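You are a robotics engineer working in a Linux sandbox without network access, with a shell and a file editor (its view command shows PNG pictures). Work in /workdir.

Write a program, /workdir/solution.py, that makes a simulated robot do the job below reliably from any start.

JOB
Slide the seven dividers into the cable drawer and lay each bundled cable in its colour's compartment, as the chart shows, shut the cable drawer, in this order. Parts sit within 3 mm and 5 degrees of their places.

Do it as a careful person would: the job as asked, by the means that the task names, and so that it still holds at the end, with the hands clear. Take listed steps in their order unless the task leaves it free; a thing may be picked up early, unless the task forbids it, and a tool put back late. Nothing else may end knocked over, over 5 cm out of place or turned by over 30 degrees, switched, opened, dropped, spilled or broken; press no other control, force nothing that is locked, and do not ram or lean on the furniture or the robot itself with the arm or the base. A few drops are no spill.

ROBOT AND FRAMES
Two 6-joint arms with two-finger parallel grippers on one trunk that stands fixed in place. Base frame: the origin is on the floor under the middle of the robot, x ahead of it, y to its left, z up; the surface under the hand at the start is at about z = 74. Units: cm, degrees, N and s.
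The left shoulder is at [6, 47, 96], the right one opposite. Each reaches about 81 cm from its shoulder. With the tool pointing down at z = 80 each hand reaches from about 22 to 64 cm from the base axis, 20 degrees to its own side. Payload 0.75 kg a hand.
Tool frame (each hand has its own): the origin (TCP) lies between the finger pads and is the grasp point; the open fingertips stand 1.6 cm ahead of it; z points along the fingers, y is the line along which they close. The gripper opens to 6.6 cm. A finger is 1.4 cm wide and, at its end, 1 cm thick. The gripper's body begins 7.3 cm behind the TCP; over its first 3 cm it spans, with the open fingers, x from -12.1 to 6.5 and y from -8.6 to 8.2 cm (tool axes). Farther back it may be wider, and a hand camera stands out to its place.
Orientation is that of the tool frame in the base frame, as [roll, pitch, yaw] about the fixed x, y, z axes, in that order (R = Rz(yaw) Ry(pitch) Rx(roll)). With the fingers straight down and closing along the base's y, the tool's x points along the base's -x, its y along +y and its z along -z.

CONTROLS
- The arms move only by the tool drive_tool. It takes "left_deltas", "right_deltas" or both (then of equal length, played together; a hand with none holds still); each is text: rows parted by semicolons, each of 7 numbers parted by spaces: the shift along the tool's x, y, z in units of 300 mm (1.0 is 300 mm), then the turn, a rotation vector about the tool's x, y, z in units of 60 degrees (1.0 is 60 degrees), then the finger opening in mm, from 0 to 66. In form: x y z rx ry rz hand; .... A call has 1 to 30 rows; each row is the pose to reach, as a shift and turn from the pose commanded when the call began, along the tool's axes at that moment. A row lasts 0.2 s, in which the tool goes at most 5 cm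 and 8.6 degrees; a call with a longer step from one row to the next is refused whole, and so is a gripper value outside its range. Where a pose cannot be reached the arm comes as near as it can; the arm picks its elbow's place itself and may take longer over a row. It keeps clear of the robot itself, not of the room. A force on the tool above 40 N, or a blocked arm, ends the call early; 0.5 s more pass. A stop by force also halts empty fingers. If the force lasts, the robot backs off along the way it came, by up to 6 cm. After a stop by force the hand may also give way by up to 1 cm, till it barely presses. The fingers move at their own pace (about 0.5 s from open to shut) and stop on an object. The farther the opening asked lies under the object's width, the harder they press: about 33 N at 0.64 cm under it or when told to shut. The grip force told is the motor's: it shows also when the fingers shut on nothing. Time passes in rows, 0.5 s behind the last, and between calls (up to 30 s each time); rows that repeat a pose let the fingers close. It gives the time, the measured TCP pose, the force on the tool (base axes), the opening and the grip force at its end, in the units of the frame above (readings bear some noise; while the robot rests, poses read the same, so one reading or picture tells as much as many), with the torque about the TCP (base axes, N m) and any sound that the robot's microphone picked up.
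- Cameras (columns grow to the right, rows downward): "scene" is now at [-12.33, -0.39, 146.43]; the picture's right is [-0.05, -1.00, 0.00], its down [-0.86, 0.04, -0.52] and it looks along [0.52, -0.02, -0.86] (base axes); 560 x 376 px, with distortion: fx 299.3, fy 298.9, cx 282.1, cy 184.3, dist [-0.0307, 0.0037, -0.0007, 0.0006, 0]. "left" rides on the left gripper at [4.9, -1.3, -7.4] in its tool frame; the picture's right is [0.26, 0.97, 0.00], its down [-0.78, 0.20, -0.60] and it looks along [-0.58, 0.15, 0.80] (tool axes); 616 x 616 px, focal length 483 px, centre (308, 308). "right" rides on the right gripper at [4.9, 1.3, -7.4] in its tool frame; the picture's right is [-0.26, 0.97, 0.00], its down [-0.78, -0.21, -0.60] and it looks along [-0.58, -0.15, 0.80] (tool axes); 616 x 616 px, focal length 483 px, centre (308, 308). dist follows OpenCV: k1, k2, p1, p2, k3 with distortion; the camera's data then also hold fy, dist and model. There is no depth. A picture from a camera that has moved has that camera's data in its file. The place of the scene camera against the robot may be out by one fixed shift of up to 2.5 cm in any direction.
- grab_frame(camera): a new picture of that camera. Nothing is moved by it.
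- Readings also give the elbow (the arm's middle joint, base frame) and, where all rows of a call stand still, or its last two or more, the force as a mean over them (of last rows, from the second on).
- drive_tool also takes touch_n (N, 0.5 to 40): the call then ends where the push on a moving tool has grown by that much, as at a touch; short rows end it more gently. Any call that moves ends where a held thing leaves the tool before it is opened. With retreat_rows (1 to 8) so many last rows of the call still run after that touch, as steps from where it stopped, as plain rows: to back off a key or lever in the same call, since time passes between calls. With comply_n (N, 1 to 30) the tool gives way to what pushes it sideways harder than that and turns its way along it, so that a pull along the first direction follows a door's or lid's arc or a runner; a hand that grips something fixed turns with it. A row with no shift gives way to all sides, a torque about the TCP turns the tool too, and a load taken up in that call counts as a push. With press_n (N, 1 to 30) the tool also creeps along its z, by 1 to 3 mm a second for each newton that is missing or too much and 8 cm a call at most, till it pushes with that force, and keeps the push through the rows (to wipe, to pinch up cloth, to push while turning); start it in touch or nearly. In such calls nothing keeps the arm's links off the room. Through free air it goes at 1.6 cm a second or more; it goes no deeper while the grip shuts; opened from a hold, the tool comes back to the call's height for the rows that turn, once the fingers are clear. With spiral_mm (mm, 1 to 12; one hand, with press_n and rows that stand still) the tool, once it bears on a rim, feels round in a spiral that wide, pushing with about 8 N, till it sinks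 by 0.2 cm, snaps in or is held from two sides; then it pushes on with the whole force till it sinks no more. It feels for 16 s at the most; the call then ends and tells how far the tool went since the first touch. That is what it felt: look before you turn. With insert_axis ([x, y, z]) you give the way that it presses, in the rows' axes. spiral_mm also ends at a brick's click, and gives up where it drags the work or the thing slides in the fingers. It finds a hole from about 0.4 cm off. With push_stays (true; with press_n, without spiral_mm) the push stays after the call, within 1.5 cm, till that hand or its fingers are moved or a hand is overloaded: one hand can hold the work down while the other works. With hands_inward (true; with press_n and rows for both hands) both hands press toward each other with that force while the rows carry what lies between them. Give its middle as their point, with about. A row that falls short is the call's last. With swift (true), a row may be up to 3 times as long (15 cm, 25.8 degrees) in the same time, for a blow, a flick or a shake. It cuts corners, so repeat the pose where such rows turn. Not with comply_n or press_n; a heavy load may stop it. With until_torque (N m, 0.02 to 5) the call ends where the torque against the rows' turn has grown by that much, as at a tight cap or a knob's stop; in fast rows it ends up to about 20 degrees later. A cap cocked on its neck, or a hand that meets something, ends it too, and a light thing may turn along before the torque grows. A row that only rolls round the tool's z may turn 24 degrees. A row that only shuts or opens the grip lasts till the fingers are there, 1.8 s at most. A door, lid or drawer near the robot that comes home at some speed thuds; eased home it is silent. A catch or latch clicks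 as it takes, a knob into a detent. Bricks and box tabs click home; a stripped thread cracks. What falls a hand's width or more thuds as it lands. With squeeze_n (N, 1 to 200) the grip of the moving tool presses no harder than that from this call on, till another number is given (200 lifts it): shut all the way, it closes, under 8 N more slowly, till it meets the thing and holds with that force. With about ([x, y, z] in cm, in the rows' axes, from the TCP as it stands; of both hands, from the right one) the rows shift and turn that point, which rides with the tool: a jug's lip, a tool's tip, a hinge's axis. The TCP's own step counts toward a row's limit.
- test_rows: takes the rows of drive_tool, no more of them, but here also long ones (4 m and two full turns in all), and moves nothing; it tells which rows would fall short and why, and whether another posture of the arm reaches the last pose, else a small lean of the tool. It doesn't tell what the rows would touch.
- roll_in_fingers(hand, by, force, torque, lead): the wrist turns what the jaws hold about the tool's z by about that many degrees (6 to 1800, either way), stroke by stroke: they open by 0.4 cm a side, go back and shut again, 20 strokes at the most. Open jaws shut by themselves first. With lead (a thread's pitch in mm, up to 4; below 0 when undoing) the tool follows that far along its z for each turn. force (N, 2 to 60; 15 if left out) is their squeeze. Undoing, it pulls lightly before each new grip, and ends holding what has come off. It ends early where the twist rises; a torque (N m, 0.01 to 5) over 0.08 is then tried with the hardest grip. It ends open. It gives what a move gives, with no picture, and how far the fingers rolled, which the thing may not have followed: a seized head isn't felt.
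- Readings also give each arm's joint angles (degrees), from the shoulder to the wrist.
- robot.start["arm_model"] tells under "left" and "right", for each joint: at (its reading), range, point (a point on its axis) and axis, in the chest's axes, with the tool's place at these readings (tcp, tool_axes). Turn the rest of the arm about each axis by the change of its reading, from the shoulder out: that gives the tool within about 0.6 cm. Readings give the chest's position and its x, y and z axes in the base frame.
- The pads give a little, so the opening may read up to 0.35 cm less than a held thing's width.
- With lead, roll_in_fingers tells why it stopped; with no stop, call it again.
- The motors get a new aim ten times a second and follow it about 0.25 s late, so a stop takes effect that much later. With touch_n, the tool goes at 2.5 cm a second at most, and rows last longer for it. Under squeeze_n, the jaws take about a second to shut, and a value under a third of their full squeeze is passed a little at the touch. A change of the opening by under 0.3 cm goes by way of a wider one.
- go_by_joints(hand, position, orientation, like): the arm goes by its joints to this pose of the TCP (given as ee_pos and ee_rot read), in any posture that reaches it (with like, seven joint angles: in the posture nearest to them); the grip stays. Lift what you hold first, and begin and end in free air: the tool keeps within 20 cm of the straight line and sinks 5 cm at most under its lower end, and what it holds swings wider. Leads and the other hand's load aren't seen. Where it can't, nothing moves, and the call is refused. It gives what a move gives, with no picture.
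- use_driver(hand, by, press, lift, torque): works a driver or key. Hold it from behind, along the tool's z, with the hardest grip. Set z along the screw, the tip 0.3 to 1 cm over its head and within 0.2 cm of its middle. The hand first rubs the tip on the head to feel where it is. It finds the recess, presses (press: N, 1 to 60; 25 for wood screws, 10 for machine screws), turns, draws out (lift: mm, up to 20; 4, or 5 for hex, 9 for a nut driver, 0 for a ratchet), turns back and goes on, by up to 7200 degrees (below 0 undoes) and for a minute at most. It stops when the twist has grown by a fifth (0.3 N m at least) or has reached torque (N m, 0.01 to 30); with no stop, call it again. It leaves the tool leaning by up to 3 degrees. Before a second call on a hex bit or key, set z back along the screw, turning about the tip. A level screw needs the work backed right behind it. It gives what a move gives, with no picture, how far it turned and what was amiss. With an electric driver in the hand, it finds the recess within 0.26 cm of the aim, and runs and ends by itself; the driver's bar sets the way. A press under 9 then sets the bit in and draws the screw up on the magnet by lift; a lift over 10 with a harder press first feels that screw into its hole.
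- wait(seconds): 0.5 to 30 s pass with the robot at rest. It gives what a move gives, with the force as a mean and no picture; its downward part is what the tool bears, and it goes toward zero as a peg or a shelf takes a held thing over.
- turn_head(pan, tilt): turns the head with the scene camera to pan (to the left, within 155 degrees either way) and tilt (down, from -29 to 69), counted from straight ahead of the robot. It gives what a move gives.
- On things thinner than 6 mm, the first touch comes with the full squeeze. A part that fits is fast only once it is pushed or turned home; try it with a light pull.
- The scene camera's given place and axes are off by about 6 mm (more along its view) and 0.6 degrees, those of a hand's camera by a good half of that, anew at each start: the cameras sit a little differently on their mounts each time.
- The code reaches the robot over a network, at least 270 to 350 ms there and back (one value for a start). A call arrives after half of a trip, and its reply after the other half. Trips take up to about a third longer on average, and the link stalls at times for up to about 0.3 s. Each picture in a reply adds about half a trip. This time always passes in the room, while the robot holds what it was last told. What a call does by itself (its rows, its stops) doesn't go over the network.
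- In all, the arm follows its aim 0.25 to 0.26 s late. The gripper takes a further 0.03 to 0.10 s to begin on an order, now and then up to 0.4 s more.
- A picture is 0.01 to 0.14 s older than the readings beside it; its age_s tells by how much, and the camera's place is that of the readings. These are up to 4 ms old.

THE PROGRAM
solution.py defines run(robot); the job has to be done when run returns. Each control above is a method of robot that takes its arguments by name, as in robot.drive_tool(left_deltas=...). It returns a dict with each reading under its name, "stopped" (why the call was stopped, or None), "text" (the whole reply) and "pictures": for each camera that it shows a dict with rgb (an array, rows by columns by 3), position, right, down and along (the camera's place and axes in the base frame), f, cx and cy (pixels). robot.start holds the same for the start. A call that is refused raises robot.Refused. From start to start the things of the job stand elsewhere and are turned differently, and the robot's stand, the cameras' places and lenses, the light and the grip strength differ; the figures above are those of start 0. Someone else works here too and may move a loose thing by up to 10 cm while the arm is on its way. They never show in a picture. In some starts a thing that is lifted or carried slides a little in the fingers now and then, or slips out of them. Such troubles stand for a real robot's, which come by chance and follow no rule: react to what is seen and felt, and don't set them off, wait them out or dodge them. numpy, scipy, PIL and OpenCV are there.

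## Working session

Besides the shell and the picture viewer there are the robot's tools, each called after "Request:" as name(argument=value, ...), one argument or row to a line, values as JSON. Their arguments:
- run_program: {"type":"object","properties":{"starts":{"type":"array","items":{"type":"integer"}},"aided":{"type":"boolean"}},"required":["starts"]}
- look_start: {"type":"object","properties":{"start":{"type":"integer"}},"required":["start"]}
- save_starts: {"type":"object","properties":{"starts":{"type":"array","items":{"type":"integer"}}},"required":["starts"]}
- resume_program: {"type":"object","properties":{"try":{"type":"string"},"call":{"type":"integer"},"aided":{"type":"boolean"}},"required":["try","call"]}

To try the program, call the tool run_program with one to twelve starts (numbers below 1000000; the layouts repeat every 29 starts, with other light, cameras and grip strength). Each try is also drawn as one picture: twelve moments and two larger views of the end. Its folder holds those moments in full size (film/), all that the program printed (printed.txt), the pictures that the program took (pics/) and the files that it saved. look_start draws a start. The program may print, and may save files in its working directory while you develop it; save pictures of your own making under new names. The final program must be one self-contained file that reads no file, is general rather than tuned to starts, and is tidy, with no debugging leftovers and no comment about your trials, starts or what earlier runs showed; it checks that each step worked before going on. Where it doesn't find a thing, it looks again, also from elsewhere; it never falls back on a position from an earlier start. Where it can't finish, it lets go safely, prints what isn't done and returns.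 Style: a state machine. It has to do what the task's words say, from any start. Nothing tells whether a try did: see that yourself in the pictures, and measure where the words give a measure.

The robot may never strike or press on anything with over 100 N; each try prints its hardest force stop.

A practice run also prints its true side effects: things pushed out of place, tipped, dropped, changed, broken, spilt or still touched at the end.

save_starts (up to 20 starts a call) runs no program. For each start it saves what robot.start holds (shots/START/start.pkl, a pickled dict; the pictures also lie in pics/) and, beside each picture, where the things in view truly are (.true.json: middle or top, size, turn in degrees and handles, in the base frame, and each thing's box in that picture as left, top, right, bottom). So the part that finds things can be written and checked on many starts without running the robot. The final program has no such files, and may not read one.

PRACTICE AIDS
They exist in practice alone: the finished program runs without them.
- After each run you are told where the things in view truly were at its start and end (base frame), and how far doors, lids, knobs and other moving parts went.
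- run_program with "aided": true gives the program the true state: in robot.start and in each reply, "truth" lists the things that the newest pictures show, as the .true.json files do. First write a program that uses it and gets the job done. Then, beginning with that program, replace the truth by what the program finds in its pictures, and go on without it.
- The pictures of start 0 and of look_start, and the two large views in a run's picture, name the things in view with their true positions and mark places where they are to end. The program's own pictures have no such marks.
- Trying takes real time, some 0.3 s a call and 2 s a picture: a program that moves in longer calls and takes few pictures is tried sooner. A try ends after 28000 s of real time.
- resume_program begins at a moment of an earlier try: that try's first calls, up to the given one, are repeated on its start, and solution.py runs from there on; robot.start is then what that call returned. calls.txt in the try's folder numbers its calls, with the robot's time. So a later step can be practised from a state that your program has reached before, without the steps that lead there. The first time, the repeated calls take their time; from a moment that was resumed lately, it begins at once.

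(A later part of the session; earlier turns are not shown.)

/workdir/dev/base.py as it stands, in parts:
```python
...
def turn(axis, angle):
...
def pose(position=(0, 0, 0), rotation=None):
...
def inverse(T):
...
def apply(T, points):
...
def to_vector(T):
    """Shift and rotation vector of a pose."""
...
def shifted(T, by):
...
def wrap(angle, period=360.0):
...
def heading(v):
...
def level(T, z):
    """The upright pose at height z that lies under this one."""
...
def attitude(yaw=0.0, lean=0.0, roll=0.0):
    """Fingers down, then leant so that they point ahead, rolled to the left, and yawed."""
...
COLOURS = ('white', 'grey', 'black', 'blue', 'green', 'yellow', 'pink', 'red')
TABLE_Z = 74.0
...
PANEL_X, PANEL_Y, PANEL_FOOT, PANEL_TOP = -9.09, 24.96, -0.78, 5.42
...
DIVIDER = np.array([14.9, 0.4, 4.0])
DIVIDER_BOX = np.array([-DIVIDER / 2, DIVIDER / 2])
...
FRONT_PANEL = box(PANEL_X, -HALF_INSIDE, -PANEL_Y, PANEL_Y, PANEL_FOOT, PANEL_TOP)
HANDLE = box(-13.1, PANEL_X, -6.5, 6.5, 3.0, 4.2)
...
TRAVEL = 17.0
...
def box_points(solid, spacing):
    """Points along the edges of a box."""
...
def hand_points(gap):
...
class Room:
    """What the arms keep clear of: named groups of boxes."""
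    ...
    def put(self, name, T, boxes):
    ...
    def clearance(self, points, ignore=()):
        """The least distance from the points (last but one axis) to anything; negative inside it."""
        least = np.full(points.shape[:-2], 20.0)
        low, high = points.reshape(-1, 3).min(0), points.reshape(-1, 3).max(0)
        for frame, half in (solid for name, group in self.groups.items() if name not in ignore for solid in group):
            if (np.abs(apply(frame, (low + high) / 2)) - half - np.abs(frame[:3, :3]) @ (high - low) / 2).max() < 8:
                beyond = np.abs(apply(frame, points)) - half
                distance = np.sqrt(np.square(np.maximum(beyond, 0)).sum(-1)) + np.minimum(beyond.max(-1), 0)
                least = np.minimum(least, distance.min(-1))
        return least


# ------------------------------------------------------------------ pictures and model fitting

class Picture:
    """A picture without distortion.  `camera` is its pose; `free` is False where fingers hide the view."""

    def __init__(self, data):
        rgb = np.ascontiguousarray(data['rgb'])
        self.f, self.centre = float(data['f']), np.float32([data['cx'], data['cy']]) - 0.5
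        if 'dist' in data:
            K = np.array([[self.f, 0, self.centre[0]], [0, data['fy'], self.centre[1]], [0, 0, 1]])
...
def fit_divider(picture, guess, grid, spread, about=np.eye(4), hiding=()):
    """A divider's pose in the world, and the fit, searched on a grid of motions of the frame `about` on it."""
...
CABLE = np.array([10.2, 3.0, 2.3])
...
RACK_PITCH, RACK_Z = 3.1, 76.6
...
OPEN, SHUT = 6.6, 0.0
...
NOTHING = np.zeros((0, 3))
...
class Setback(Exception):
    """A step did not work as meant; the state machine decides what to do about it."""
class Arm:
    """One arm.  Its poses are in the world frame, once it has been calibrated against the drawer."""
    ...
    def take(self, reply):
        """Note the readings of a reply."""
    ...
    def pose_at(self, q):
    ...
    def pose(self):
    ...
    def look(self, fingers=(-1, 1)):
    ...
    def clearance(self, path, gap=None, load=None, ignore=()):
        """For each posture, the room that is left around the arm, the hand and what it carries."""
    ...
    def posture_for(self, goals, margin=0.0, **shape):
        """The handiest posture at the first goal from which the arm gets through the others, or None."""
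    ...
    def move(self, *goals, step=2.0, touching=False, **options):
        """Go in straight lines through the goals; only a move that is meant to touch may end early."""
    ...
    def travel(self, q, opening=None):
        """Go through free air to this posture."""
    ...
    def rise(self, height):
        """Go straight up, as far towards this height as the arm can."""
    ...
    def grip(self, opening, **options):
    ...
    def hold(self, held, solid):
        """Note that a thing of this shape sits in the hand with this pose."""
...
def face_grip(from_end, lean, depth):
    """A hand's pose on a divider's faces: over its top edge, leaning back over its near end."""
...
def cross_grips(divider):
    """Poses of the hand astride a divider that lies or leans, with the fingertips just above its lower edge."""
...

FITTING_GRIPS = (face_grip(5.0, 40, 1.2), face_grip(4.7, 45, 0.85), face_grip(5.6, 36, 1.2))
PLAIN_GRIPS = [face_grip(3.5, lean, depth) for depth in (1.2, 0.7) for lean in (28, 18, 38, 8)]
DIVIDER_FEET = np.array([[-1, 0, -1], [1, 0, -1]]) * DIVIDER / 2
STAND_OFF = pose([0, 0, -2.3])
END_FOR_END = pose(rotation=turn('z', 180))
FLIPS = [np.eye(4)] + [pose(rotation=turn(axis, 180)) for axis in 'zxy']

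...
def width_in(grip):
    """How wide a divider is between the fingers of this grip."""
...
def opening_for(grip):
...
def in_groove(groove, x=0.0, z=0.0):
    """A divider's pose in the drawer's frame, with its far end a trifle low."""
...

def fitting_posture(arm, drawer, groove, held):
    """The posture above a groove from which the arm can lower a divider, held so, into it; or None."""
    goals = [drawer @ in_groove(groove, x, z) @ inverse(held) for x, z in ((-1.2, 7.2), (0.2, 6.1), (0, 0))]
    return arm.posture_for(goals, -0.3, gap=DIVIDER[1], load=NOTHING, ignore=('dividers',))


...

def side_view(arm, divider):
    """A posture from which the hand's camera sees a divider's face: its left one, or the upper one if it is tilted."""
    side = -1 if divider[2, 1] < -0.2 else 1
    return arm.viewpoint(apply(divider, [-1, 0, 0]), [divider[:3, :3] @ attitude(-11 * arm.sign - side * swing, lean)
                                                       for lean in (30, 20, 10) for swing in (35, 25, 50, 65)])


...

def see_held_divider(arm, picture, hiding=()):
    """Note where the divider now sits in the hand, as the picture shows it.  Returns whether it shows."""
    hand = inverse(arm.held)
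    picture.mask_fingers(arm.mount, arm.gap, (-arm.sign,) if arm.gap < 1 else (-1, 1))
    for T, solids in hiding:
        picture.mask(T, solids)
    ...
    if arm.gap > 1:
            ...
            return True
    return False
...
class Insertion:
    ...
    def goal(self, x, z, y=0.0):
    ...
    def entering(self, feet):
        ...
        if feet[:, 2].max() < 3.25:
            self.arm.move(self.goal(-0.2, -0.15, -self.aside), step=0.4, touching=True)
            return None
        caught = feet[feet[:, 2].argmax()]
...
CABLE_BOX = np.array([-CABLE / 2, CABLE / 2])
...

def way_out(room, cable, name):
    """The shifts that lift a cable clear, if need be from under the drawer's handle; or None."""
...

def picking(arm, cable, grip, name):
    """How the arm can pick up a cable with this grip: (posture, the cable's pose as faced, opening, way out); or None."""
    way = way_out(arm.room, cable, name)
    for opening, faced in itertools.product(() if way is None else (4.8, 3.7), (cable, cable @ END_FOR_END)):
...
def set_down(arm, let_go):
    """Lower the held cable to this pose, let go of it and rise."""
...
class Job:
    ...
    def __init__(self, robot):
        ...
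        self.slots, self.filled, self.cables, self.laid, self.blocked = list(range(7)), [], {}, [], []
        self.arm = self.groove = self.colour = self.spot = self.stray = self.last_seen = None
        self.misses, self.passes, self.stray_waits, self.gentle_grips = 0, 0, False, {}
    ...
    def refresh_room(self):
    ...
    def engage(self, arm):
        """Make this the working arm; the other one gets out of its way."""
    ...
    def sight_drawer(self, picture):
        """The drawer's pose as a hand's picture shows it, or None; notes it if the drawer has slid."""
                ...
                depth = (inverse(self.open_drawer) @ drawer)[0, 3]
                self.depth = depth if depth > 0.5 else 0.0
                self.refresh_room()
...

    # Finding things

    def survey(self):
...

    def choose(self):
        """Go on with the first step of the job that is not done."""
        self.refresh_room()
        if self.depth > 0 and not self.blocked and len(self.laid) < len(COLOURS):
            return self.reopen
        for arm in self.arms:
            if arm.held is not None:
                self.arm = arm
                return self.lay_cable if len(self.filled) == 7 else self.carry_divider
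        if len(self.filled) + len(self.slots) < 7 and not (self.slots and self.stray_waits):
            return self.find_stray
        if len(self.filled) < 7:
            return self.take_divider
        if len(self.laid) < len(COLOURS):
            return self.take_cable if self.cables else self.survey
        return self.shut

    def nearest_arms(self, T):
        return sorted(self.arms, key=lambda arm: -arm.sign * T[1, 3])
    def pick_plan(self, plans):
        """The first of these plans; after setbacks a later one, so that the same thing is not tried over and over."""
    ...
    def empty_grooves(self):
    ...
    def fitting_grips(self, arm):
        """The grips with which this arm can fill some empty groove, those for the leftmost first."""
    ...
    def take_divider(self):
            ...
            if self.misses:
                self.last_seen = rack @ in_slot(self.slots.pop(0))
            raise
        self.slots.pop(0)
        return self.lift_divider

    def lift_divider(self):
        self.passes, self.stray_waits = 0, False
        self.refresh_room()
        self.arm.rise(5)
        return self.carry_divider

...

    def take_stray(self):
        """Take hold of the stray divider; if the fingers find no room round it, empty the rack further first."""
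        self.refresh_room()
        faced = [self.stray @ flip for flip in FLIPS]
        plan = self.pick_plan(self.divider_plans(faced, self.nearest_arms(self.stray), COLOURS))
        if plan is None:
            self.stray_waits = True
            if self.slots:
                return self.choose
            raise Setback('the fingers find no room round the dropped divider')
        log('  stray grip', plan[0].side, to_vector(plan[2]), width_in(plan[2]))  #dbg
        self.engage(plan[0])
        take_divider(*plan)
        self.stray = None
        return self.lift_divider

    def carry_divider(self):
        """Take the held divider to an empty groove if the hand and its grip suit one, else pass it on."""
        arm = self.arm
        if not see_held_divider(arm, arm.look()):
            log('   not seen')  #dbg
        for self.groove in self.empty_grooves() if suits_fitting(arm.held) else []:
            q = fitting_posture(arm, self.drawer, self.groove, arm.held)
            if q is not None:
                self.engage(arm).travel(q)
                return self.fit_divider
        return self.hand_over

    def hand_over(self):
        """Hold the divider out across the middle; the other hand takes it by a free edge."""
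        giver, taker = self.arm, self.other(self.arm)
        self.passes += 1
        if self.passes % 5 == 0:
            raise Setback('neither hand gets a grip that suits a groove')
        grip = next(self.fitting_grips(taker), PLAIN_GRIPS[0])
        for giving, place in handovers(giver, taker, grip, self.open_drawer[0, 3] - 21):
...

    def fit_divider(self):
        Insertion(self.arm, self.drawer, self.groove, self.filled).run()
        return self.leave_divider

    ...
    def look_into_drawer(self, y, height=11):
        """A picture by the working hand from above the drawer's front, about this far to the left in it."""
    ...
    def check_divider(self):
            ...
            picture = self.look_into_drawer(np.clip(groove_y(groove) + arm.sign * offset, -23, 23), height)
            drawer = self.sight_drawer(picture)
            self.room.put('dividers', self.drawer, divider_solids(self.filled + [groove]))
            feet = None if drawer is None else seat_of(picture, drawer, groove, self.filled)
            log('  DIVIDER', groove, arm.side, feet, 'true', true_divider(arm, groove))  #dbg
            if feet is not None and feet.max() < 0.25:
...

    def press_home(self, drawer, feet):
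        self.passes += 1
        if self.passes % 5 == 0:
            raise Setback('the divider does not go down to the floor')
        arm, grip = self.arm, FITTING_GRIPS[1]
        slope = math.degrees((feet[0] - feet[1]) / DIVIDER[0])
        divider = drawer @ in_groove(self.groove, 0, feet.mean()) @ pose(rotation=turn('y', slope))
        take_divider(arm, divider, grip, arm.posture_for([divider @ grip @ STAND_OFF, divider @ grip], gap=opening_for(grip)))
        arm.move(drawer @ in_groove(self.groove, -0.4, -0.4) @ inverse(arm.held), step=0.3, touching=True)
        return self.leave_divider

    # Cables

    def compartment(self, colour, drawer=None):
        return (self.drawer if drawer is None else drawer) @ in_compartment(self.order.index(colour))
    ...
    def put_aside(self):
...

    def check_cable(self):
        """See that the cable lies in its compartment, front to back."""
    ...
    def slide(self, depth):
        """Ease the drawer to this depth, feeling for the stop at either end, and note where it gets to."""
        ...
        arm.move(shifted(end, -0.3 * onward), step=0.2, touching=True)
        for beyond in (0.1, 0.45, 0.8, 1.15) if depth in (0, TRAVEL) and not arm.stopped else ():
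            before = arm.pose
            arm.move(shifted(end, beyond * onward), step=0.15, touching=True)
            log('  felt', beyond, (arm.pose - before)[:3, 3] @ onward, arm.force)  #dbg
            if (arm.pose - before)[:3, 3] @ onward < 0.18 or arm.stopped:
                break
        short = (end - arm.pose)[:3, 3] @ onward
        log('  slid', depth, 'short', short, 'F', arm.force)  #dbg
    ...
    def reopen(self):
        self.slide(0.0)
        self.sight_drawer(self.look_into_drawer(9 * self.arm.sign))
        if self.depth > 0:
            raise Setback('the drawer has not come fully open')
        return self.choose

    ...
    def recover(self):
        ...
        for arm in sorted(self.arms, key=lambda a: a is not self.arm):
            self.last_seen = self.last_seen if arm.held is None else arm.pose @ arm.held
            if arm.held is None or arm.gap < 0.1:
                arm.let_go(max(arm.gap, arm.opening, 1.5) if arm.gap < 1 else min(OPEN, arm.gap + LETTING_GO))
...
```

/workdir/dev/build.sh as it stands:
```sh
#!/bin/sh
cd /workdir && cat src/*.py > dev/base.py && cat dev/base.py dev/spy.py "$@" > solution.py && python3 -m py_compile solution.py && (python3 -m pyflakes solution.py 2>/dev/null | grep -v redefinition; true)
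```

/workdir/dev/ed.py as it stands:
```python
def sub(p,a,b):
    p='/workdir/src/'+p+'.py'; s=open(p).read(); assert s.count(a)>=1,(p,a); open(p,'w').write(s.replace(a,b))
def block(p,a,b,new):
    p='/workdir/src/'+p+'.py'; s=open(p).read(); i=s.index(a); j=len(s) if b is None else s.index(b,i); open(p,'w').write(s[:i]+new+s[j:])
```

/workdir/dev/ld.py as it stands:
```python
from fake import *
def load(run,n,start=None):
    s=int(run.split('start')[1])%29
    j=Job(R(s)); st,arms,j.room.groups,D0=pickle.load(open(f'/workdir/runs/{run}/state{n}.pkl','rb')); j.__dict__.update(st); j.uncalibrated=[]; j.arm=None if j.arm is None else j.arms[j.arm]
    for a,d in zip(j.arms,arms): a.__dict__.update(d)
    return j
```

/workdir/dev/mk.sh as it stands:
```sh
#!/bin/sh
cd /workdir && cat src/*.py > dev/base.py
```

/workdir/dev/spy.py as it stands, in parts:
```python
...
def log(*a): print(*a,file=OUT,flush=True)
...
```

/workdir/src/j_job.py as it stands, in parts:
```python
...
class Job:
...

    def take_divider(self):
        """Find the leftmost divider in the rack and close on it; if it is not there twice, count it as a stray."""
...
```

```bash
cd /workdir && python3 - <<'E'
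import sys; sys.path.insert(0,'dev')
from ed import *
H='h_dividers'; J='j_job'; I='i_cables'
sub(H,'''FITTING_GRIPS = (face_grip(5.0, 40, 1.2), face_grip(4.7, 45, 0.85), face_grip(5.6, 36, 1.2))
''','''FITTING_GRIPS = (face_grip(5.0, 40, 1.2), face_grip(4.7, 45, 0.85), face_grip(5.6, 36, 1.2))
REACHING_GRIPS = (face_grip(3.8, 49, 0.85), face_grip(3.0, 54, 0.85))
''')
sub(H,'''END_FOR_END = pose(rotation=turn('z', 180))
''','''STRAIGHT_UP = np.array([[0, 0, 1.4], [0, 0, 5]])
END_FOR_END = pose(rotation=turn('z', 180))
''')
block(H,'def fitting_posture','def side_view','''def deepest(groove, held):
    """How near to the floor a divider that is held so gets before the hand meets the drawer's front."""
    front = Room()
    front.put('front', np.eye(4), [FRONT_PANEL, HANDLE])
    hand = apply(inverse(held), hand_points(DIVIDER[1]))
    return next((z for z in np.arange(0, 1.6, 0.1) if front.clearance(apply(in_groove(groove, 0, z), hand)) > -0.2), 1.6)


def fitting_posture(arm, drawer, groove, held, spare=0.0):
    """The posture above a groove from which the arm can lower a divider, held so, into it, with reach to spare; or None."""
    places = ((-1.2, 7.2), (0.2 + spare, 6.1), (0, deepest(groove, held)))
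    goals = [drawer @ in_groove(groove, x, z) @ inverse(held) for x, z in places]
    return arm.posture_for(goals, -0.3, gap=DIVIDER[1], load=NOTHING, ignore=('dividers',))


def suits_fitting(held):
    """Whether a divider that is held so leaves the camera a good view of its groove."""
    hand = inverse(held)
    return any(abs(hand[0, 3] - grip[0, 3]) < 1.0 and abs(hand[2, 3] - 0.95) < 0.75 and
               np.linalg.norm(to_vector(held @ grip)[3:]) < 8 for grip in FITTING_GRIPS + REACHING_GRIPS)


def crowded(arm, divider, grip, ignore=()):
    """Whether something else stands between the open fingers of this grip."""
    jaw = np.linspace([0, -0.5, 0], [0, 0.5, 0], 20) * opening_for(grip) - [0, 0, 1]
    return arm.room.clearance(apply(divider @ grip, jaw), ('stray', 'given', *COLOURS, *ignore)) < 0


def taking_posture(arm, divider, grip, way=(), ignore=()):
    """The posture from which the arm can look at a divider, take it with this grip and go this way with it; or None."""
    goals = [divider @ grip @ STAND_OFF, divider @ grip, *(shifted(divider @ grip, shift) for shift in way)]
    if crowded(arm, divider, grip, ['rack']):
        return None
    return arm.posture_for(goals, 0.2, gap=opening_for(grip), load=NOTHING, ignore=ignore)


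''')
block(H,'def take_divider','def see_held_divider','''def keep_higher(arm, held):
    """Slide up along two dividers that stand face to face in the fingers, and close on the one that stands higher."""
    divider = arm.pose @ held
    arm.grip(arm.gap + 0.6)
    arm.move(shifted(arm.pose, [0, 0, RACK_Z + DIVIDER[2] / 2 + 0.3 - arm.pose[2, 3]]), step=0.3, touching=True)
    arm.grip(SHUT)
    return inverse(arm.pose) @ divider


def take_divider(arm, divider, grip, q):
    """From this posture, take hold of a divider whose place is known fairly well."""
    arm.travel(q, opening_for(grip))
    by_edges = width_in(grip) > 1
    held = (straddle if by_edges else pinch)(arm, divider, grip)
    log('   gap', arm.gap, width_in(grip), crowded(arm, divider, grip))  #dbg
    if by_edges and 0.5 < arm.gap < 1:
        held = keep_higher(arm, held)
        log('   higher', arm.gap)  #dbg
    if not (0.1 < arm.gap < 0.5 or (by_edges and 1.5 < arm.gap < DIVIDER[2] + 0.4 and not crowded(arm, divider, grip))):
        raise Setback('the fingers missed the divider')
    arm.hold(held, DIVIDER_BOX)


''')
sub(H,'''            self.arm.move(self.goal(-0.2, -0.15, -self.aside), step=0.4, touching=True)
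''','''            self.arm.move(self.goal(-0.2, deepest(self.groove, self.arm.held) - 0.15, -self.aside), step=0.4, touching=True)
''')
block(I,'def way_out','def picking','')
sub(I,"way = way_out(arm.room, cable, name)","way = arm.room.way_out(apply(cable, box_points(CABLE_BOX, 1.0)), (name, 'table'))")
sub('c_z_room','''                least = np.minimum(least, distance.min(-1))
        return least
''','''                least = np.minimum(least, distance.min(-1))
        return least

    def way_out(self, outline, ignore):
        """The shifts that lift a thing clear, if need be from under the drawer's handle or front; or None."""
        needed = min(0.6, self.clearance(outline, ignore) - 0.35)
        for back, low, drift in itertools.product(range(0, 13, 2), (1.4, 0.2), (1, 0)):
            way = np.array([[0, 0, 0], [0, 0, low], [-back, 0, low], [-back - drift, 0, 4.6], [-back - drift, 0, 8]])
            swept = np.linspace(way[:-1], way[1:], 8).reshape(-1, 1, 3)
            if self.clearance(outline + swept, ignore).min() > needed:
                return way[1:-1]
        return None
''')
E
grep -n "passes\|taking_posture\|divider_plans\|put_down\|put_aside\|fitting_grips" src/j_job.py
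```

```text
28:        self.misses, self.passes, self.stray_waits, self.gentle_grips = 0, 0, False, {}
199:    def fitting_grips(self, arm):
205:    def divider_plans(self, dividers, arms, movable=()):
210:            face_grips = [*itertools.islice(self.fitting_grips(arm), 2), *PLAIN_GRIPS]
214:                q = taking_posture(arm, divider, grip, ignore=ignore)
222:        arm = self.engage(next(self.divider_plans([divider], arms, ['stray']), arms)[0])
230:        plan = self.pick_plan(self.divider_plans([rack @ in_slot(self.slots[0])], [arm], ['stray']))
243:        self.passes, self.stray_waits = 0, False
294:        plan = self.pick_plan(self.divider_plans(faced, self.nearest_arms(self.stray), COLOURS))
321:        self.passes += 1
322:        if self.passes % 5 == 0:
324:        grip = next(self.fitting_grips(taker), PLAIN_GRIPS[0])
327:            if q is not None and taking_posture(taker, place, grip, 0) is not None and side_view(taker, place) is not None:
343:        take_divider(taker, divider, grip, taking_posture(taker, divider, grip, 0))
392:        self.passes += 1
393:        if self.passes % 5 == 0:
481:            return self.put_aside
499:    def put_aside(self):
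500:        self.put_down(self.arm)
503:    def put_down(self, arm):
601:                self.put_down(arm)
```

```bash
cd /workdir && python3 - <<'E'
import sys; sys.path.insert(0,'dev')
from ed import *
J='j_job'
sub(J,"self.arm = self.groove = self.colour = self.spot = self.stray = self.last_seen = None","self.arm = self.groove = self.colour = self.spot = self.stray = self.last_seen = self.way = None")
sub(J,"self.misses, self.passes, self.stray_waits, self.gentle_grips = 0, 0, False, {}","self.misses, self.tries, self.stray_waits, self.gentle_grips = 0, 0, False, {}")
sub(J,'''    # Finding things
''','''    def sight_open_drawer(self, picture):
        drawer = self.sight_drawer(picture)
        if self.depth > 0:
            raise Setback('the drawer is not fully open')
        return drawer

    # Finding things
''')
sub(J,"self.depth = depth if depth > 0.5 else 0.0","self.depth = depth if depth > 0.45 else 0.0")
block(J,'    def choose','    def nearest_arms','''    def choose(self):
        """Go on with the first step of the job that is not done."""
        self.refresh_room()
        holder = next((arm for arm in self.arms if arm.held is not None), None)
        if holder is None and len(self.filled) + len(self.slots) < 7 and not (self.slots and self.stray_waits):
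            return self.find_stray
        if self.depth > 0 and not self.blocked and len(self.laid) < len(COLOURS):
            return self.reopen
        if holder is not None:
            self.arm = holder
            return self.lay_cable if len(self.filled) == 7 else self.carry_divider
        if len(self.filled) < 7:
            return self.take_divider
        if len(self.laid) < len(COLOURS):
            return self.take_cable if self.cables else self.survey
        return self.shut

''')
block(J,'    def fitting_grips','    def take_divider','''    def fitting_grips(self, arm):
        """The grips with which this arm can fill some empty groove, those for the leftmost first.

        A groove is reached for, with a grip near the divider's end, only if neither arm gets there otherwise."""
        def reaches(hand, grips):
            return (grip for grip in grips if fitting_posture(hand, self.drawer, groove, inverse(grip), 0.6) is not None)

        for groove in self.empty_grooves():
            yield from reaches(arm, FITTING_GRIPS)
            if all(next(reaches(hand, FITTING_GRIPS), None) is None for hand in self.arms):
                yield from reaches(arm, REACHING_GRIPS)

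    def divider_plans(self, dividers, arms, movable, way=STRAIGHT_UP):
        """Ways to take a divider, which is given in each pose that it may be faced in: (arm, pose, grip, posture).

        Those that may brush the movable things come last."""
        for ignore, arm in itertools.product(((), movable), arms):
            face_grips = [*itertools.islice(self.fitting_grips(arm), 2), *PLAIN_GRIPS]
            holds = [(divider, grip) for grip in face_grips for divider in dividers if (divider @ grip)[2, 2] < -0.55]
            holds += [hold for pair in zip(*([(d, grip) for grip in cross_grips(d)] for d in dividers[:2])) for hold in pair]
            for divider, grip in holds:
                q = taking_posture(arm, divider, grip, way, ignore)
                if q is not None:
                    yield arm, divider, grip, q

''')
sub(J,'''        self.slots.pop(0)
        return self.lift_divider

    def lift_divider(self):
        self.passes, self.stray_waits = 0, False
        self.refresh_room()
        self.arm.rise(5)
        return self.carry_divider
''','''        self.slots.pop(0)
        self.way = STRAIGHT_UP
        return self.lift_divider

    def lift_divider(self):
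        self.tries, self.stray_waits = 0, False
        self.refresh_room()
        self.arm.move(*(shifted(self.arm.pose, shift) for shift in self.way), step=1.0, touching=True)
        return self.carry_divider
''')
block(J,'    def take_stray','    def hand_over','''    def take_stray(self):
        """Take hold of the stray divider; if the fingers find no room round it, empty the rack or move the drawer first."""
        self.refresh_room()
        self.way = self.room.way_out(apply(self.stray, box_points(DIVIDER_BOX, 1.0)), ('stray', 'table', 'rack', *COLOURS))
        faced, arms = [self.stray @ flip for flip in FLIPS], self.nearest_arms(self.stray)
        plan = None if self.way is None else self.pick_plan(self.divider_plans(faced, arms, COLOURS, self.way))
        if plan is None:
            self.stray_waits = True
            if self.slots:
                return self.choose
            if self.stray[0, 3] < self.drawer[0, 3] + PANEL_X + 3:
                self.slide(0.0 if self.depth > 4 else 8.0)
            raise Setback('the fingers find no room round the dropped divider')
        log('  stray grip', plan[0].side, to_vector(plan[2]), width_in(plan[2]), self.way.ravel())  #dbg
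        self.engage(plan[0])
        take_divider(*plan)
        self.stray = None
        return self.lift_divider

    def carry_divider(self):
        """Take the held divider to an empty groove if the hand and its grip suit one, else pass it on.

        If that gets nowhere, put it down, to take it up afresh."""
        arm = self.arm
        self.tries += 1 if see_held_divider(arm, arm.look()) else 2
        if self.tries > 5:
            return self.put_aside
        for self.groove in self.empty_grooves() if suits_fitting(arm.held) else []:
            q = fitting_posture(arm, self.drawer, self.groove, arm.held, 0.2)
            if q is not None:
                self.engage(arm).travel(q)
                return self.fit_divider
        return self.hand_over

''')
sub(J,'''        self.passes += 1
        if self.passes % 5 == 0:
            raise Setback('neither hand gets a grip that suits a groove')
''','')
sub(J,"taking_posture(taker, place, grip, 0)","taking_posture(taker, place, grip)")
sub(J,"taking_posture(taker, divider, grip, 0)","taking_posture(taker, divider, grip)")
sub(J,'''    def fit_divider(self):
''','''    def fit_divider(self):
        self.sight_open_drawer(self.arm.look())
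''')
block(J,'    def press_home','    # Cables','''    def press_home(self, drawer, feet):
        """Take the divider in its groove again, by the first grip that reaches, and push it down level."""
        self.tries += 1
        slope = math.degrees((feet[0] - feet[1]) / DIVIDER[0])
        arm, divider = self.arm, drawer @ in_groove(self.groove, 0, feet.mean()) @ pose(rotation=turn('y', slope))
        for grip in (FITTING_GRIPS[1], *REACHING_GRIPS) if self.tries < 8 else ():
            q = arm.posture_for([divider @ grip @ STAND_OFF, divider @ grip], -0.3, gap=opening_for(grip))
            if q is not None:
                take_divider(arm, divider, grip, q)
                arm.move(drawer @ in_groove(self.groove, -0.4, -0.4) @ inverse(arm.held), step=0.3, touching=True)
                return self.leave_divider
        raise Setback('the divider does not go down to the floor')

''')
sub(J,'''            drawer = self.sight_drawer(picture)
            if self.depth > 0:
                return self.choose
''','''            drawer = self.sight_open_drawer(picture)
''')
block(J,'    def put_aside','    def check_cable','''    def put_aside(self):
        self.put_down(self.arm)
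        raise Setback('what the hand held had to be put down again')

    def put_down(self, arm):
        """Set what this hand holds level on a free part of the table or, failing that, on the cables there."""
        lean = np.clip(wrap(heading(arm.held[[0, 2], 0] * [1, -1]), 180), 0, 50)
        outline = np.r_[arm.load, hand_points(arm.gap)]
        for (height, margin, ignore), y, back, yaw in itertools.product(
                ((0.3, 1.5, ['table']), (CABLE[2], 0.5, COLOURS)), range(0, 40, 4), (21, 25, 17), (0, -45, 45, -90)):
            hand = pose([self.open_drawer[0, 3] - back, arm.sign * y, 0], attitude(arm.sign * yaw, lean))
            hand[2, 3] = TABLE_Z + height - apply(hand, outline)[:, 2].min()
            on_table = min(cv2.pointPolygonTest(self.table, tuple(p), True) for p in apply(hand, arm.load)[:, :2]) > 2
            q = arm.posture_for([shifted(hand, [0, 0, 5]), hand], margin, ignore=ignore) if on_table else None
            if q is not None:
                self.last_seen = hand @ arm.held
                self.engage(arm).travel(q)
                return set_down(arm, self.last_seen)
        raise Setback('there is no room to put anything down')

''')
sub(J,'''        for beyond in (0.1, 0.45, 0.8, 1.15) if depth in (0, TRAVEL) and not arm.stopped else ():
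            before = arm.pose
            arm.move(shifted(end, beyond * onward), step=0.15, touching=True)
            log('  felt', beyond, (arm.pose - before)[:3, 3] @ onward, arm.force)  #dbg
            if (arm.pose - before)[:3, 3] @ onward < 0.18 or arm.stopped:
                break
''','''        for beyond in (0.1, 0.45, 0.8, 1.15, 1.5) if depth in (0, TRAVEL) and not arm.stopped else ():
            arm.move(shifted(end, beyond * onward), step=0.15, touching=True)
            log('  felt', beyond, (arm.pose - end)[:3, 3] @ onward, arm.force)  #dbg
            if beyond - (arm.pose - end)[:3, 3] @ onward > 0.6 or arm.stopped:
                break
''')
sub(J,'''        self.sight_drawer(self.look_into_drawer(9 * self.arm.sign))
        if self.depth > 0:
            raise Setback('the drawer has not come fully open')
''','''        self.sight_open_drawer(self.look_into_drawer(9 * self.arm.sign))
''')
sub(J,'''            self.last_seen = self.last_seen if arm.held is None else arm.pose @ arm.held
''','''            if arm.held is not None:
                self.last_seen = arm.pose @ arm.held
                arm.take(self.robot.wait(seconds=1))
''')
E
sh dev/mk.sh; cd dev; cat > t_g.py <<'E'
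from ld import *
import time
j=load('025_start13',587); j.tries=0
for a in j.arms: print([to_vector(g)[[0,2,4]] for g in j.fitting_grips(a)])
for g in FITTING_GRIPS+REACHING_GRIPS: print(deepest(1,inverse(g)),suits_fitting(inverse(g)))
print([suits_fitting(inverse(g)) for g in PLAIN_GRIPS])
class Stop(Exception): pass
def tr(self,q,o=None): print('travel',self.side,self.pose_at(q)[:3,3]); raise Stop
Arm.travel=tr; Arm.park=lambda s:0
for run,n in (('025_start13',587),('025_start0',335),('025_start0',226),('025_start0',199)):
    j=load(run,n); a=[a for a in j.arms if a.held is not None][0]; t=time.time()
    try: j.put_down(a)
    except Stop: print(j.last_seen[:3,3],j.last_seen[2,:3],time.time()-t)
    except Setback as e: print(e,time.time()-t)
E
python3 t_g.py
```

```text
[array([ -3.65,   1.15, 131.  ]), array([ -4.45,   1.15, 126.  ])]
[array([ -3.65,   1.15, 131.  ]), array([ -4.45,   1.15, 126.  ])]
0.0 True
0.0 True
0.0 True
0.30000000000000004 True
0.9 True
[False, False, False, False, False, False, False, False]
travel right [33.8  -8.   82.59]
[ 36.49 -10.79  76.3 ] [0. 0. 1.] 0.44768834114074707
travel right [29.04  0.   87.25]
[30.13 -1.12 80.05] [-0.24 -0.14  0.96] 2.4847140312194824
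travel right [ 29.04 -24.    82.59]
[ 29.11 -22.4   76.52] [-0.03 -0.03  1.  ] 1.674217939376831
travel left [33.04  4.   80.88]
[32.02  4.55 76.31] [ 0.   -0.04  1.  ] 0.11393857002258301
```

```bash
cd /workdir && dev/build.sh
```

```text
(no output)
```

Request:
run_program(
  starts=[13,1,24,9],
  aided=true,
)

```text
start 13: the program ran to its end; ended at 889 s after 496 calls; force stops 0; side effects: none; picture: runs/026_start13/film.png
truly, at the start (base frame, cm): divider middle [42.4, -36.9, 76.6], turned -85.0 degrees; divider middle [42.7, -40.0, 76.6], turned -85.0 degrees; divider middle [43.0, -43.1, 76.6], turned -85.0 degrees; divider middle [43.3, -46.1, 76.6], turned -85.0 degrees; divider middle [43.6, -49.2, 76.6], turned -85.0 degrees; divider middle [43.8, -52.3, 76.6], turned -85.0 degrees; divider middle [44.1, -55.4, 76.6], turned -85.0 degrees; bundled cable middle [41.5, -6.9, 75.1], turned -60.0 degrees; bundled cable middle [42.5, -28.8, 75.1], turned -21.0 degrees; bundled cable middle [41.8, 35.6, 75.1], turned -169.0 degrees; bundled cable middle [34.8, -19.0, 75.1], turned -8.0 degrees; bundled cable middle [30.1, 7.2, 75.1], turned 82.0 degrees; bundled cable middle [51.2, 26.1, 75.1], turned -22.0 degrees; bundled cable middle [36.9, 5.4, 75.1], turned -80.0 degrees; bundled cable middle [47.5, 10.4, 75.1], turned 101.0 degrees; cable drawer middle [58.4, -11.5, 77.1], slid to 17.0 (shut 0.0, open 17.0)
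truly, at the end (base frame, cm): divider middle [60.1, 0.5, 77.8], turned -90.0 degrees; divider middle [60.3, -5.5, 77.8], turned -90.0 degrees; divider middle [60.3, -11.5, 77.8], turned -90.0 degrees; divider middle [60.2, -17.5, 77.8], turned -90.0 degrees; divider middle [60.1, 6.5, 77.8], turned 90.0 degrees; divider middle [60.2, -23.5, 77.8], turned -90.0 degrees; divider middle [60.2, -29.5, 77.8], turned -90.0 degrees; bundled cable middle [59.6, 9.6, 76.9], turned -1.0 degrees; bundled cable middle [42.5, -28.8, 75.1], turned -21.0 degrees; bundled cable middle [41.8, 35.6, 75.1], turned -169.0 degrees; bundled cable middle [34.8, -19.0, 75.1], turned -8.0 degrees; bundled cable middle [30.1, 7.2, 75.1], turned 82.0 degrees; bundled cable middle [51.2, 26.1, 75.1], turned -22.0 degrees; bundled cable middle [36.9, 5.4, 75.1], turned -80.0 degrees; bundled cable middle [47.5, 10.4, 75.1], turned 101.0 degrees; cable drawer middle [58.4, -11.5, 77.1], slid to 17.0 (shut 0.0, open 17.0)
truly, parts that move: cable drawer slides from 0 (shut) to 170 (open) mm: 170 at the start, 165.2 to 170 on the way, 170 at the end
fit_divider: the divider does not enter its groove
take_divider: no divider is where it was expected
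fit_divider: the divider does not enter its groove
check_cable: the white cable does not lie in its compartment
ct__.items() if k not in('robot','room')} for a in job.arms],job.room.groups,job.robot.D0),open(f'state{job.robot.n}.pkl','wb'))
    ~~~~~~~~~~~^^^^^^^^^^^^^^^^^^^^^^^^^^^^^^^^^^^^^^^^^^^^^^^^^^^^^^^^^^^^^^^^^^^^^^^^^^^^^^^^^^^^^^^^^^^^^^^^^^^^^^^^^^^^^^^^^^^^^^^^^^^^^^^^^^^^^^^^^^^^^^^^^^^^^^^^^^^^
_pickle.PicklingError: Can't pickle <class '<run_path>.Arm'>: import of module '<run_path>' failed

start 1: the program ran to its end; ended at 543 s after 259 calls; force stops 0; side effects: stow grey is still touched; picture: runs/026_start1/film.png
truly, at the start (base frame, cm): divider middle [40.6, -40.8, 76.6], turned -114.0 degrees; divider middle [39.4, -43.6, 76.6], turned -114.0 degrees; divider middle [38.1, -46.4, 76.6], turned -114.0 degrees; divider middle [36.9, -49.3, 76.6], turned -114.0 degrees; divider middle [35.6, -52.1, 76.6], turned -114.0 degrees; divider middle [34.4, -54.9, 76.6], turned -114.0 degrees; divider middle [33.1, -57.8, 76.6], turned -114.0 degrees; bundled cable middle [31.6, -6.9, 75.1], turned -160.0 degrees; bundled cable middle [34.1, -33.4, 75.1], turned 179.0 degrees; bundled cable middle [39.0, 34.7, 75.1], turned -146.0 degrees; bundled cable middle [28.8, -16.8, 75.1], turned -90.0 degrees; bundled cable middle [43.7, -5.5, 75.1], turned -101.0 degrees; bundled cable middle [34.8, 21.2, 75.1], turned -93.0 degrees; bundled cable middle [37.7, -15.0, 75.1], turned -173.0 degrees; bundled cable middle [27.4, 7.4, 75.1], turned 71.0 degrees; cable drawer middle [53.4, -16.5, 77.1], slid to 17.0 (shut 0.0, open 17.0)
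truly, at the end (base frame, cm): divider middle [55.3, 1.5, 77.8], turned -90.0 degrees; divider middle [55.2, -4.5, 77.8], turned -90.0 degrees; divider middle [55.2, -10.5, 77.8], turned -90.0 degrees; divider middle [55.1, -16.5, 77.8], turned -90.0 degrees; divider middle [55.1, -22.5, 77.8], turned -90.0 degrees; divider middle [55.2, -28.5, 77.8], turned -90.0 degrees; divider middle [55.2, -34.5, 77.8], turned -90.0 degrees; bundled cable middle [31.6, -6.9, 75.1], turned -160.0 degrees; bundled cable middle [54.7, -1.6, 78.6], turned -179.0 degrees; bundled cable middle [39.0, 34.7, 75.1], turned -146.0 degrees; bundled cable middle [28.8, -16.8, 75.1], turned -90.0 degrees; bundled cable middle [43.7, -5.5, 75.1], turned -101.0 degrees; bundled cable middle [34.8, 21.2, 75.1], turned -93.0 degrees; bundled cable middle [37.7, -15.0, 75.1], turned -173.0 degrees; bundled cable middle [27.4, 7.4, 75.1], turned 71.0 degrees; cable drawer middle [53.4, -16.5, 77.1], slid to 17.0 (shut 0.0, open 17.0)
truly, parts that move: cable drawer slides from 0 (shut) to 170 (open) mm: 170 at the start, 168.9 to 170 on the way, 170 at the end
lay_cable: the right arm cannot get there
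ct__.items() if k not in('robot','room')} for a in job.arms],job.room.groups,job.robot.D0),open(f'state{job.robot.n}.pkl','wb'))
    ~~~~~~~~~~~^^^^^^^^^^^^^^^^^^^^^^^^^^^^^^^^^^^^^^^^^^^^^^^^^^^^^^^^^^^^^^^^^^^^^^^^^^^^^^^^^^^^^^^^^^^^^^^^^^^^^^^^^^^^^^^^^^^^^^^^^^^^^^^^^^^^^^^^^^^^^^^^^^^^^^^^^^^^
_pickle.PicklingError: Can't pickle <class '<run_path>.Arm'>: import of module '<run_path>' failed

start 24: the program ran to its end; ended at 808 s after 376 calls; force stops 1, the hardest at 40 N; side effects: none; picture: runs/026_start24/film.png
truly, at the start (base frame, cm): divider middle [40.5, -14.4, 76.6], turned -74.0 degrees; divider middle [41.4, -17.4, 76.6], turned -74.0 degrees; divider middle [42.2, -20.4, 76.6], turned -74.0 degrees; divider middle [43.1, -23.3, 76.6], turned -74.0 degrees; divider middle [44.0, -26.3, 76.6], turned -74.0 degrees; divider middle [44.9, -29.3, 76.6], turned -74.0 degrees; divider middle [45.7, -32.2, 76.6], turned -74.0 degrees; bundled cable middle [39.4, 10.4, 75.1], turned -170.0 degrees; bundled cable middle [38.5, -5.7, 75.1], turned -173.0 degrees; bundled cable middle [43.6, 34.3, 75.1], turned 25.0 degrees; bundled cable middle [39.7, 0.6, 75.1], turned 176.0 degrees; bundled cable middle [37.5, 21.5, 75.1], turned 19.0 degrees; bundled cable middle [55.2, 41.5, 75.1], turned -139.0 degrees; bundled cable middle [49.5, -5.0, 75.1], turned -87.0 degrees; bundled cable middle [47.8, 19.4, 75.1], turned -88.0 degrees; cable drawer middle [58.4, 8.5, 77.1], slid to 17.0 (shut 0.0, open 17.0)
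truly, at the end (base frame, cm): 
truly, parts that move: cable drawer slides from 0 (shut) to 170 (open) mm: 170 at the start, 169 to 170 on the way, 170 at the end
fit_divider: the left arm was stopped
take_cable: the left arm cannot get there
ct__.items() if k not in('robot','room')} for a in job.arms],job.room.groups,job.robot.D0),open(f'state{job.robot.n}.pkl','wb'))
    ~~~~~~~~~~~^^^^^^^^^^^^^^^^^^^^^^^^^^^^^^^^^^^^^^^^^^^^^^^^^^^^^^^^^^^^^^^^^^^^^^^^^^^^^^^^^^^^^^^^^^^^^^^^^^^^^^^^^^^^^^^^^^^^^^^^^^^^^^^^^^^^^^^^^^^^^^^^^^^^^^^^^^^^
_pickle.PicklingError: Can't pickle <class '<run_path>.Arm'>: import of module '<run_path>' failed

start 9: the program ran to its end; ended at 1120 s after 496 calls; force stops 0; side effects: none; picture: runs/026_start9/film.png
truly, at the start (base frame, cm): divider middle [38.9, -31.1, 76.6], turned -98.0 degrees; divider middle [38.5, -34.2, 76.6], turned -98.0 degrees; divider middle [38.1, -37.3, 76.6], turned -98.0 degrees; divider middle [37.7, -40.3, 76.6], turned -98.0 degrees; divider middle [37.3, -43.4, 76.6], turned -98.0 degrees; divider middle [36.9, -46.5, 76.6], turned -98.0 degrees; divider middle [36.5, -49.6, 76.6], turned -98.0 degrees; bundled cable middle [30.0, -1.3, 75.1], turned 162.0 degrees; bundled cable middle [33.4, -24.2, 75.1], turned -172.0 degrees; bundled cable middle [52.1, 30.2, 75.1], turned 50.0 degrees; bundled cable middle [35.9, -14.2, 75.1], turned 105.0 degrees; bundled cable middle [28.8, 12.5, 75.1], turned -69.0 degrees; bundled cable middle [40.5, 14.3, 75.1], turned 165.0 degrees; bundled cable middle [39.9, -2.0, 75.1], turned -71.0 degrees; bundled cable middle [31.9, 43.9, 75.1], turned -37.0 degrees; cable drawer middle [53.4, -6.5, 77.1], slid to 17.0 (shut 0.0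, open 17.0)
truly, at the end (base frame, cm): divider middle [57.3, 11.5, 77.8], turned 90.0 degrees; divider middle [57.3, -0.5, 77.8], turned -90.0 degrees; divider middle [57.3, -6.5, 77.8], turned -90.0 degrees; divider middle [57.3, -12.5, 77.8], turned -90.0 degrees; divider middle [57.3, -18.5, 77.8], turned -90.0 degrees; divider middle [57.3, -24.5, 77.8], turned -90.0 degrees; divider middle [57.3, 5.5, 77.8], turned -90.0 degrees; bundled cable middle [56.9, 14.5, 76.9], turned -178.0 degrees; bundled cable middle [57.1, 8.6, 76.9], turned -1.0 degrees; bundled cable middle [56.8, 2.6, 76.9], turned 2.0 degrees; bundled cable middle [55.5, -3.5, 76.9], turned -1.0 degrees; bundled cable middle [57.0, -9.6, 76.9], turned -179.0 degrees; bundled cable middle [57.3, -15.5, 76.9], turned -179.0 degrees; bundled cable middle [34.0, -1.4, 75.1], turned -180.0 degrees; bundled cable middle [57.3, -27.6, 76.9], turned -176.0 degrees; cable drawer middle [55.5, -6.5, 77.1], slid to 14.88 (shut 0.0, open 17.0)
truly, parts that move: cable drawer slides from 0 (shut) to 170 (open) mm: 170 at the start, 100.8 to 170 on the way, 148.8 at the end
carry_divider: the right hand lost what it held
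fit_divider: the drawer is not fully open
reopen: the drawer is not fully open
reopen: the drawer is not fully open
reopen: the drawer is not fully open
ct__.items() if k not in('robot','room')} for a in job.arms],job.room.groups,job.robot.D0),open(f'state{job.robot.n}.pkl','wb'))
    ~~~~~~~~~~~^^^^^^^^^^^^^^^^^^^^^^^^^^^^^^^^^^^^^^^^^^^^^^^^^^^^^^^^^^^^^^^^^^^^^^^^^^^^^^^^^^^^^^^^^^^^^^^^^^^^^^^^^^^^^^^^^^^^^^^^^^^^^^^^^^^^^^^^^^^^^^^^^^^^^^^^^^^^
_pickle.PicklingError: Can't pickle <class '<run_path>.Arm'>: import of module '<run_path>' failed
```

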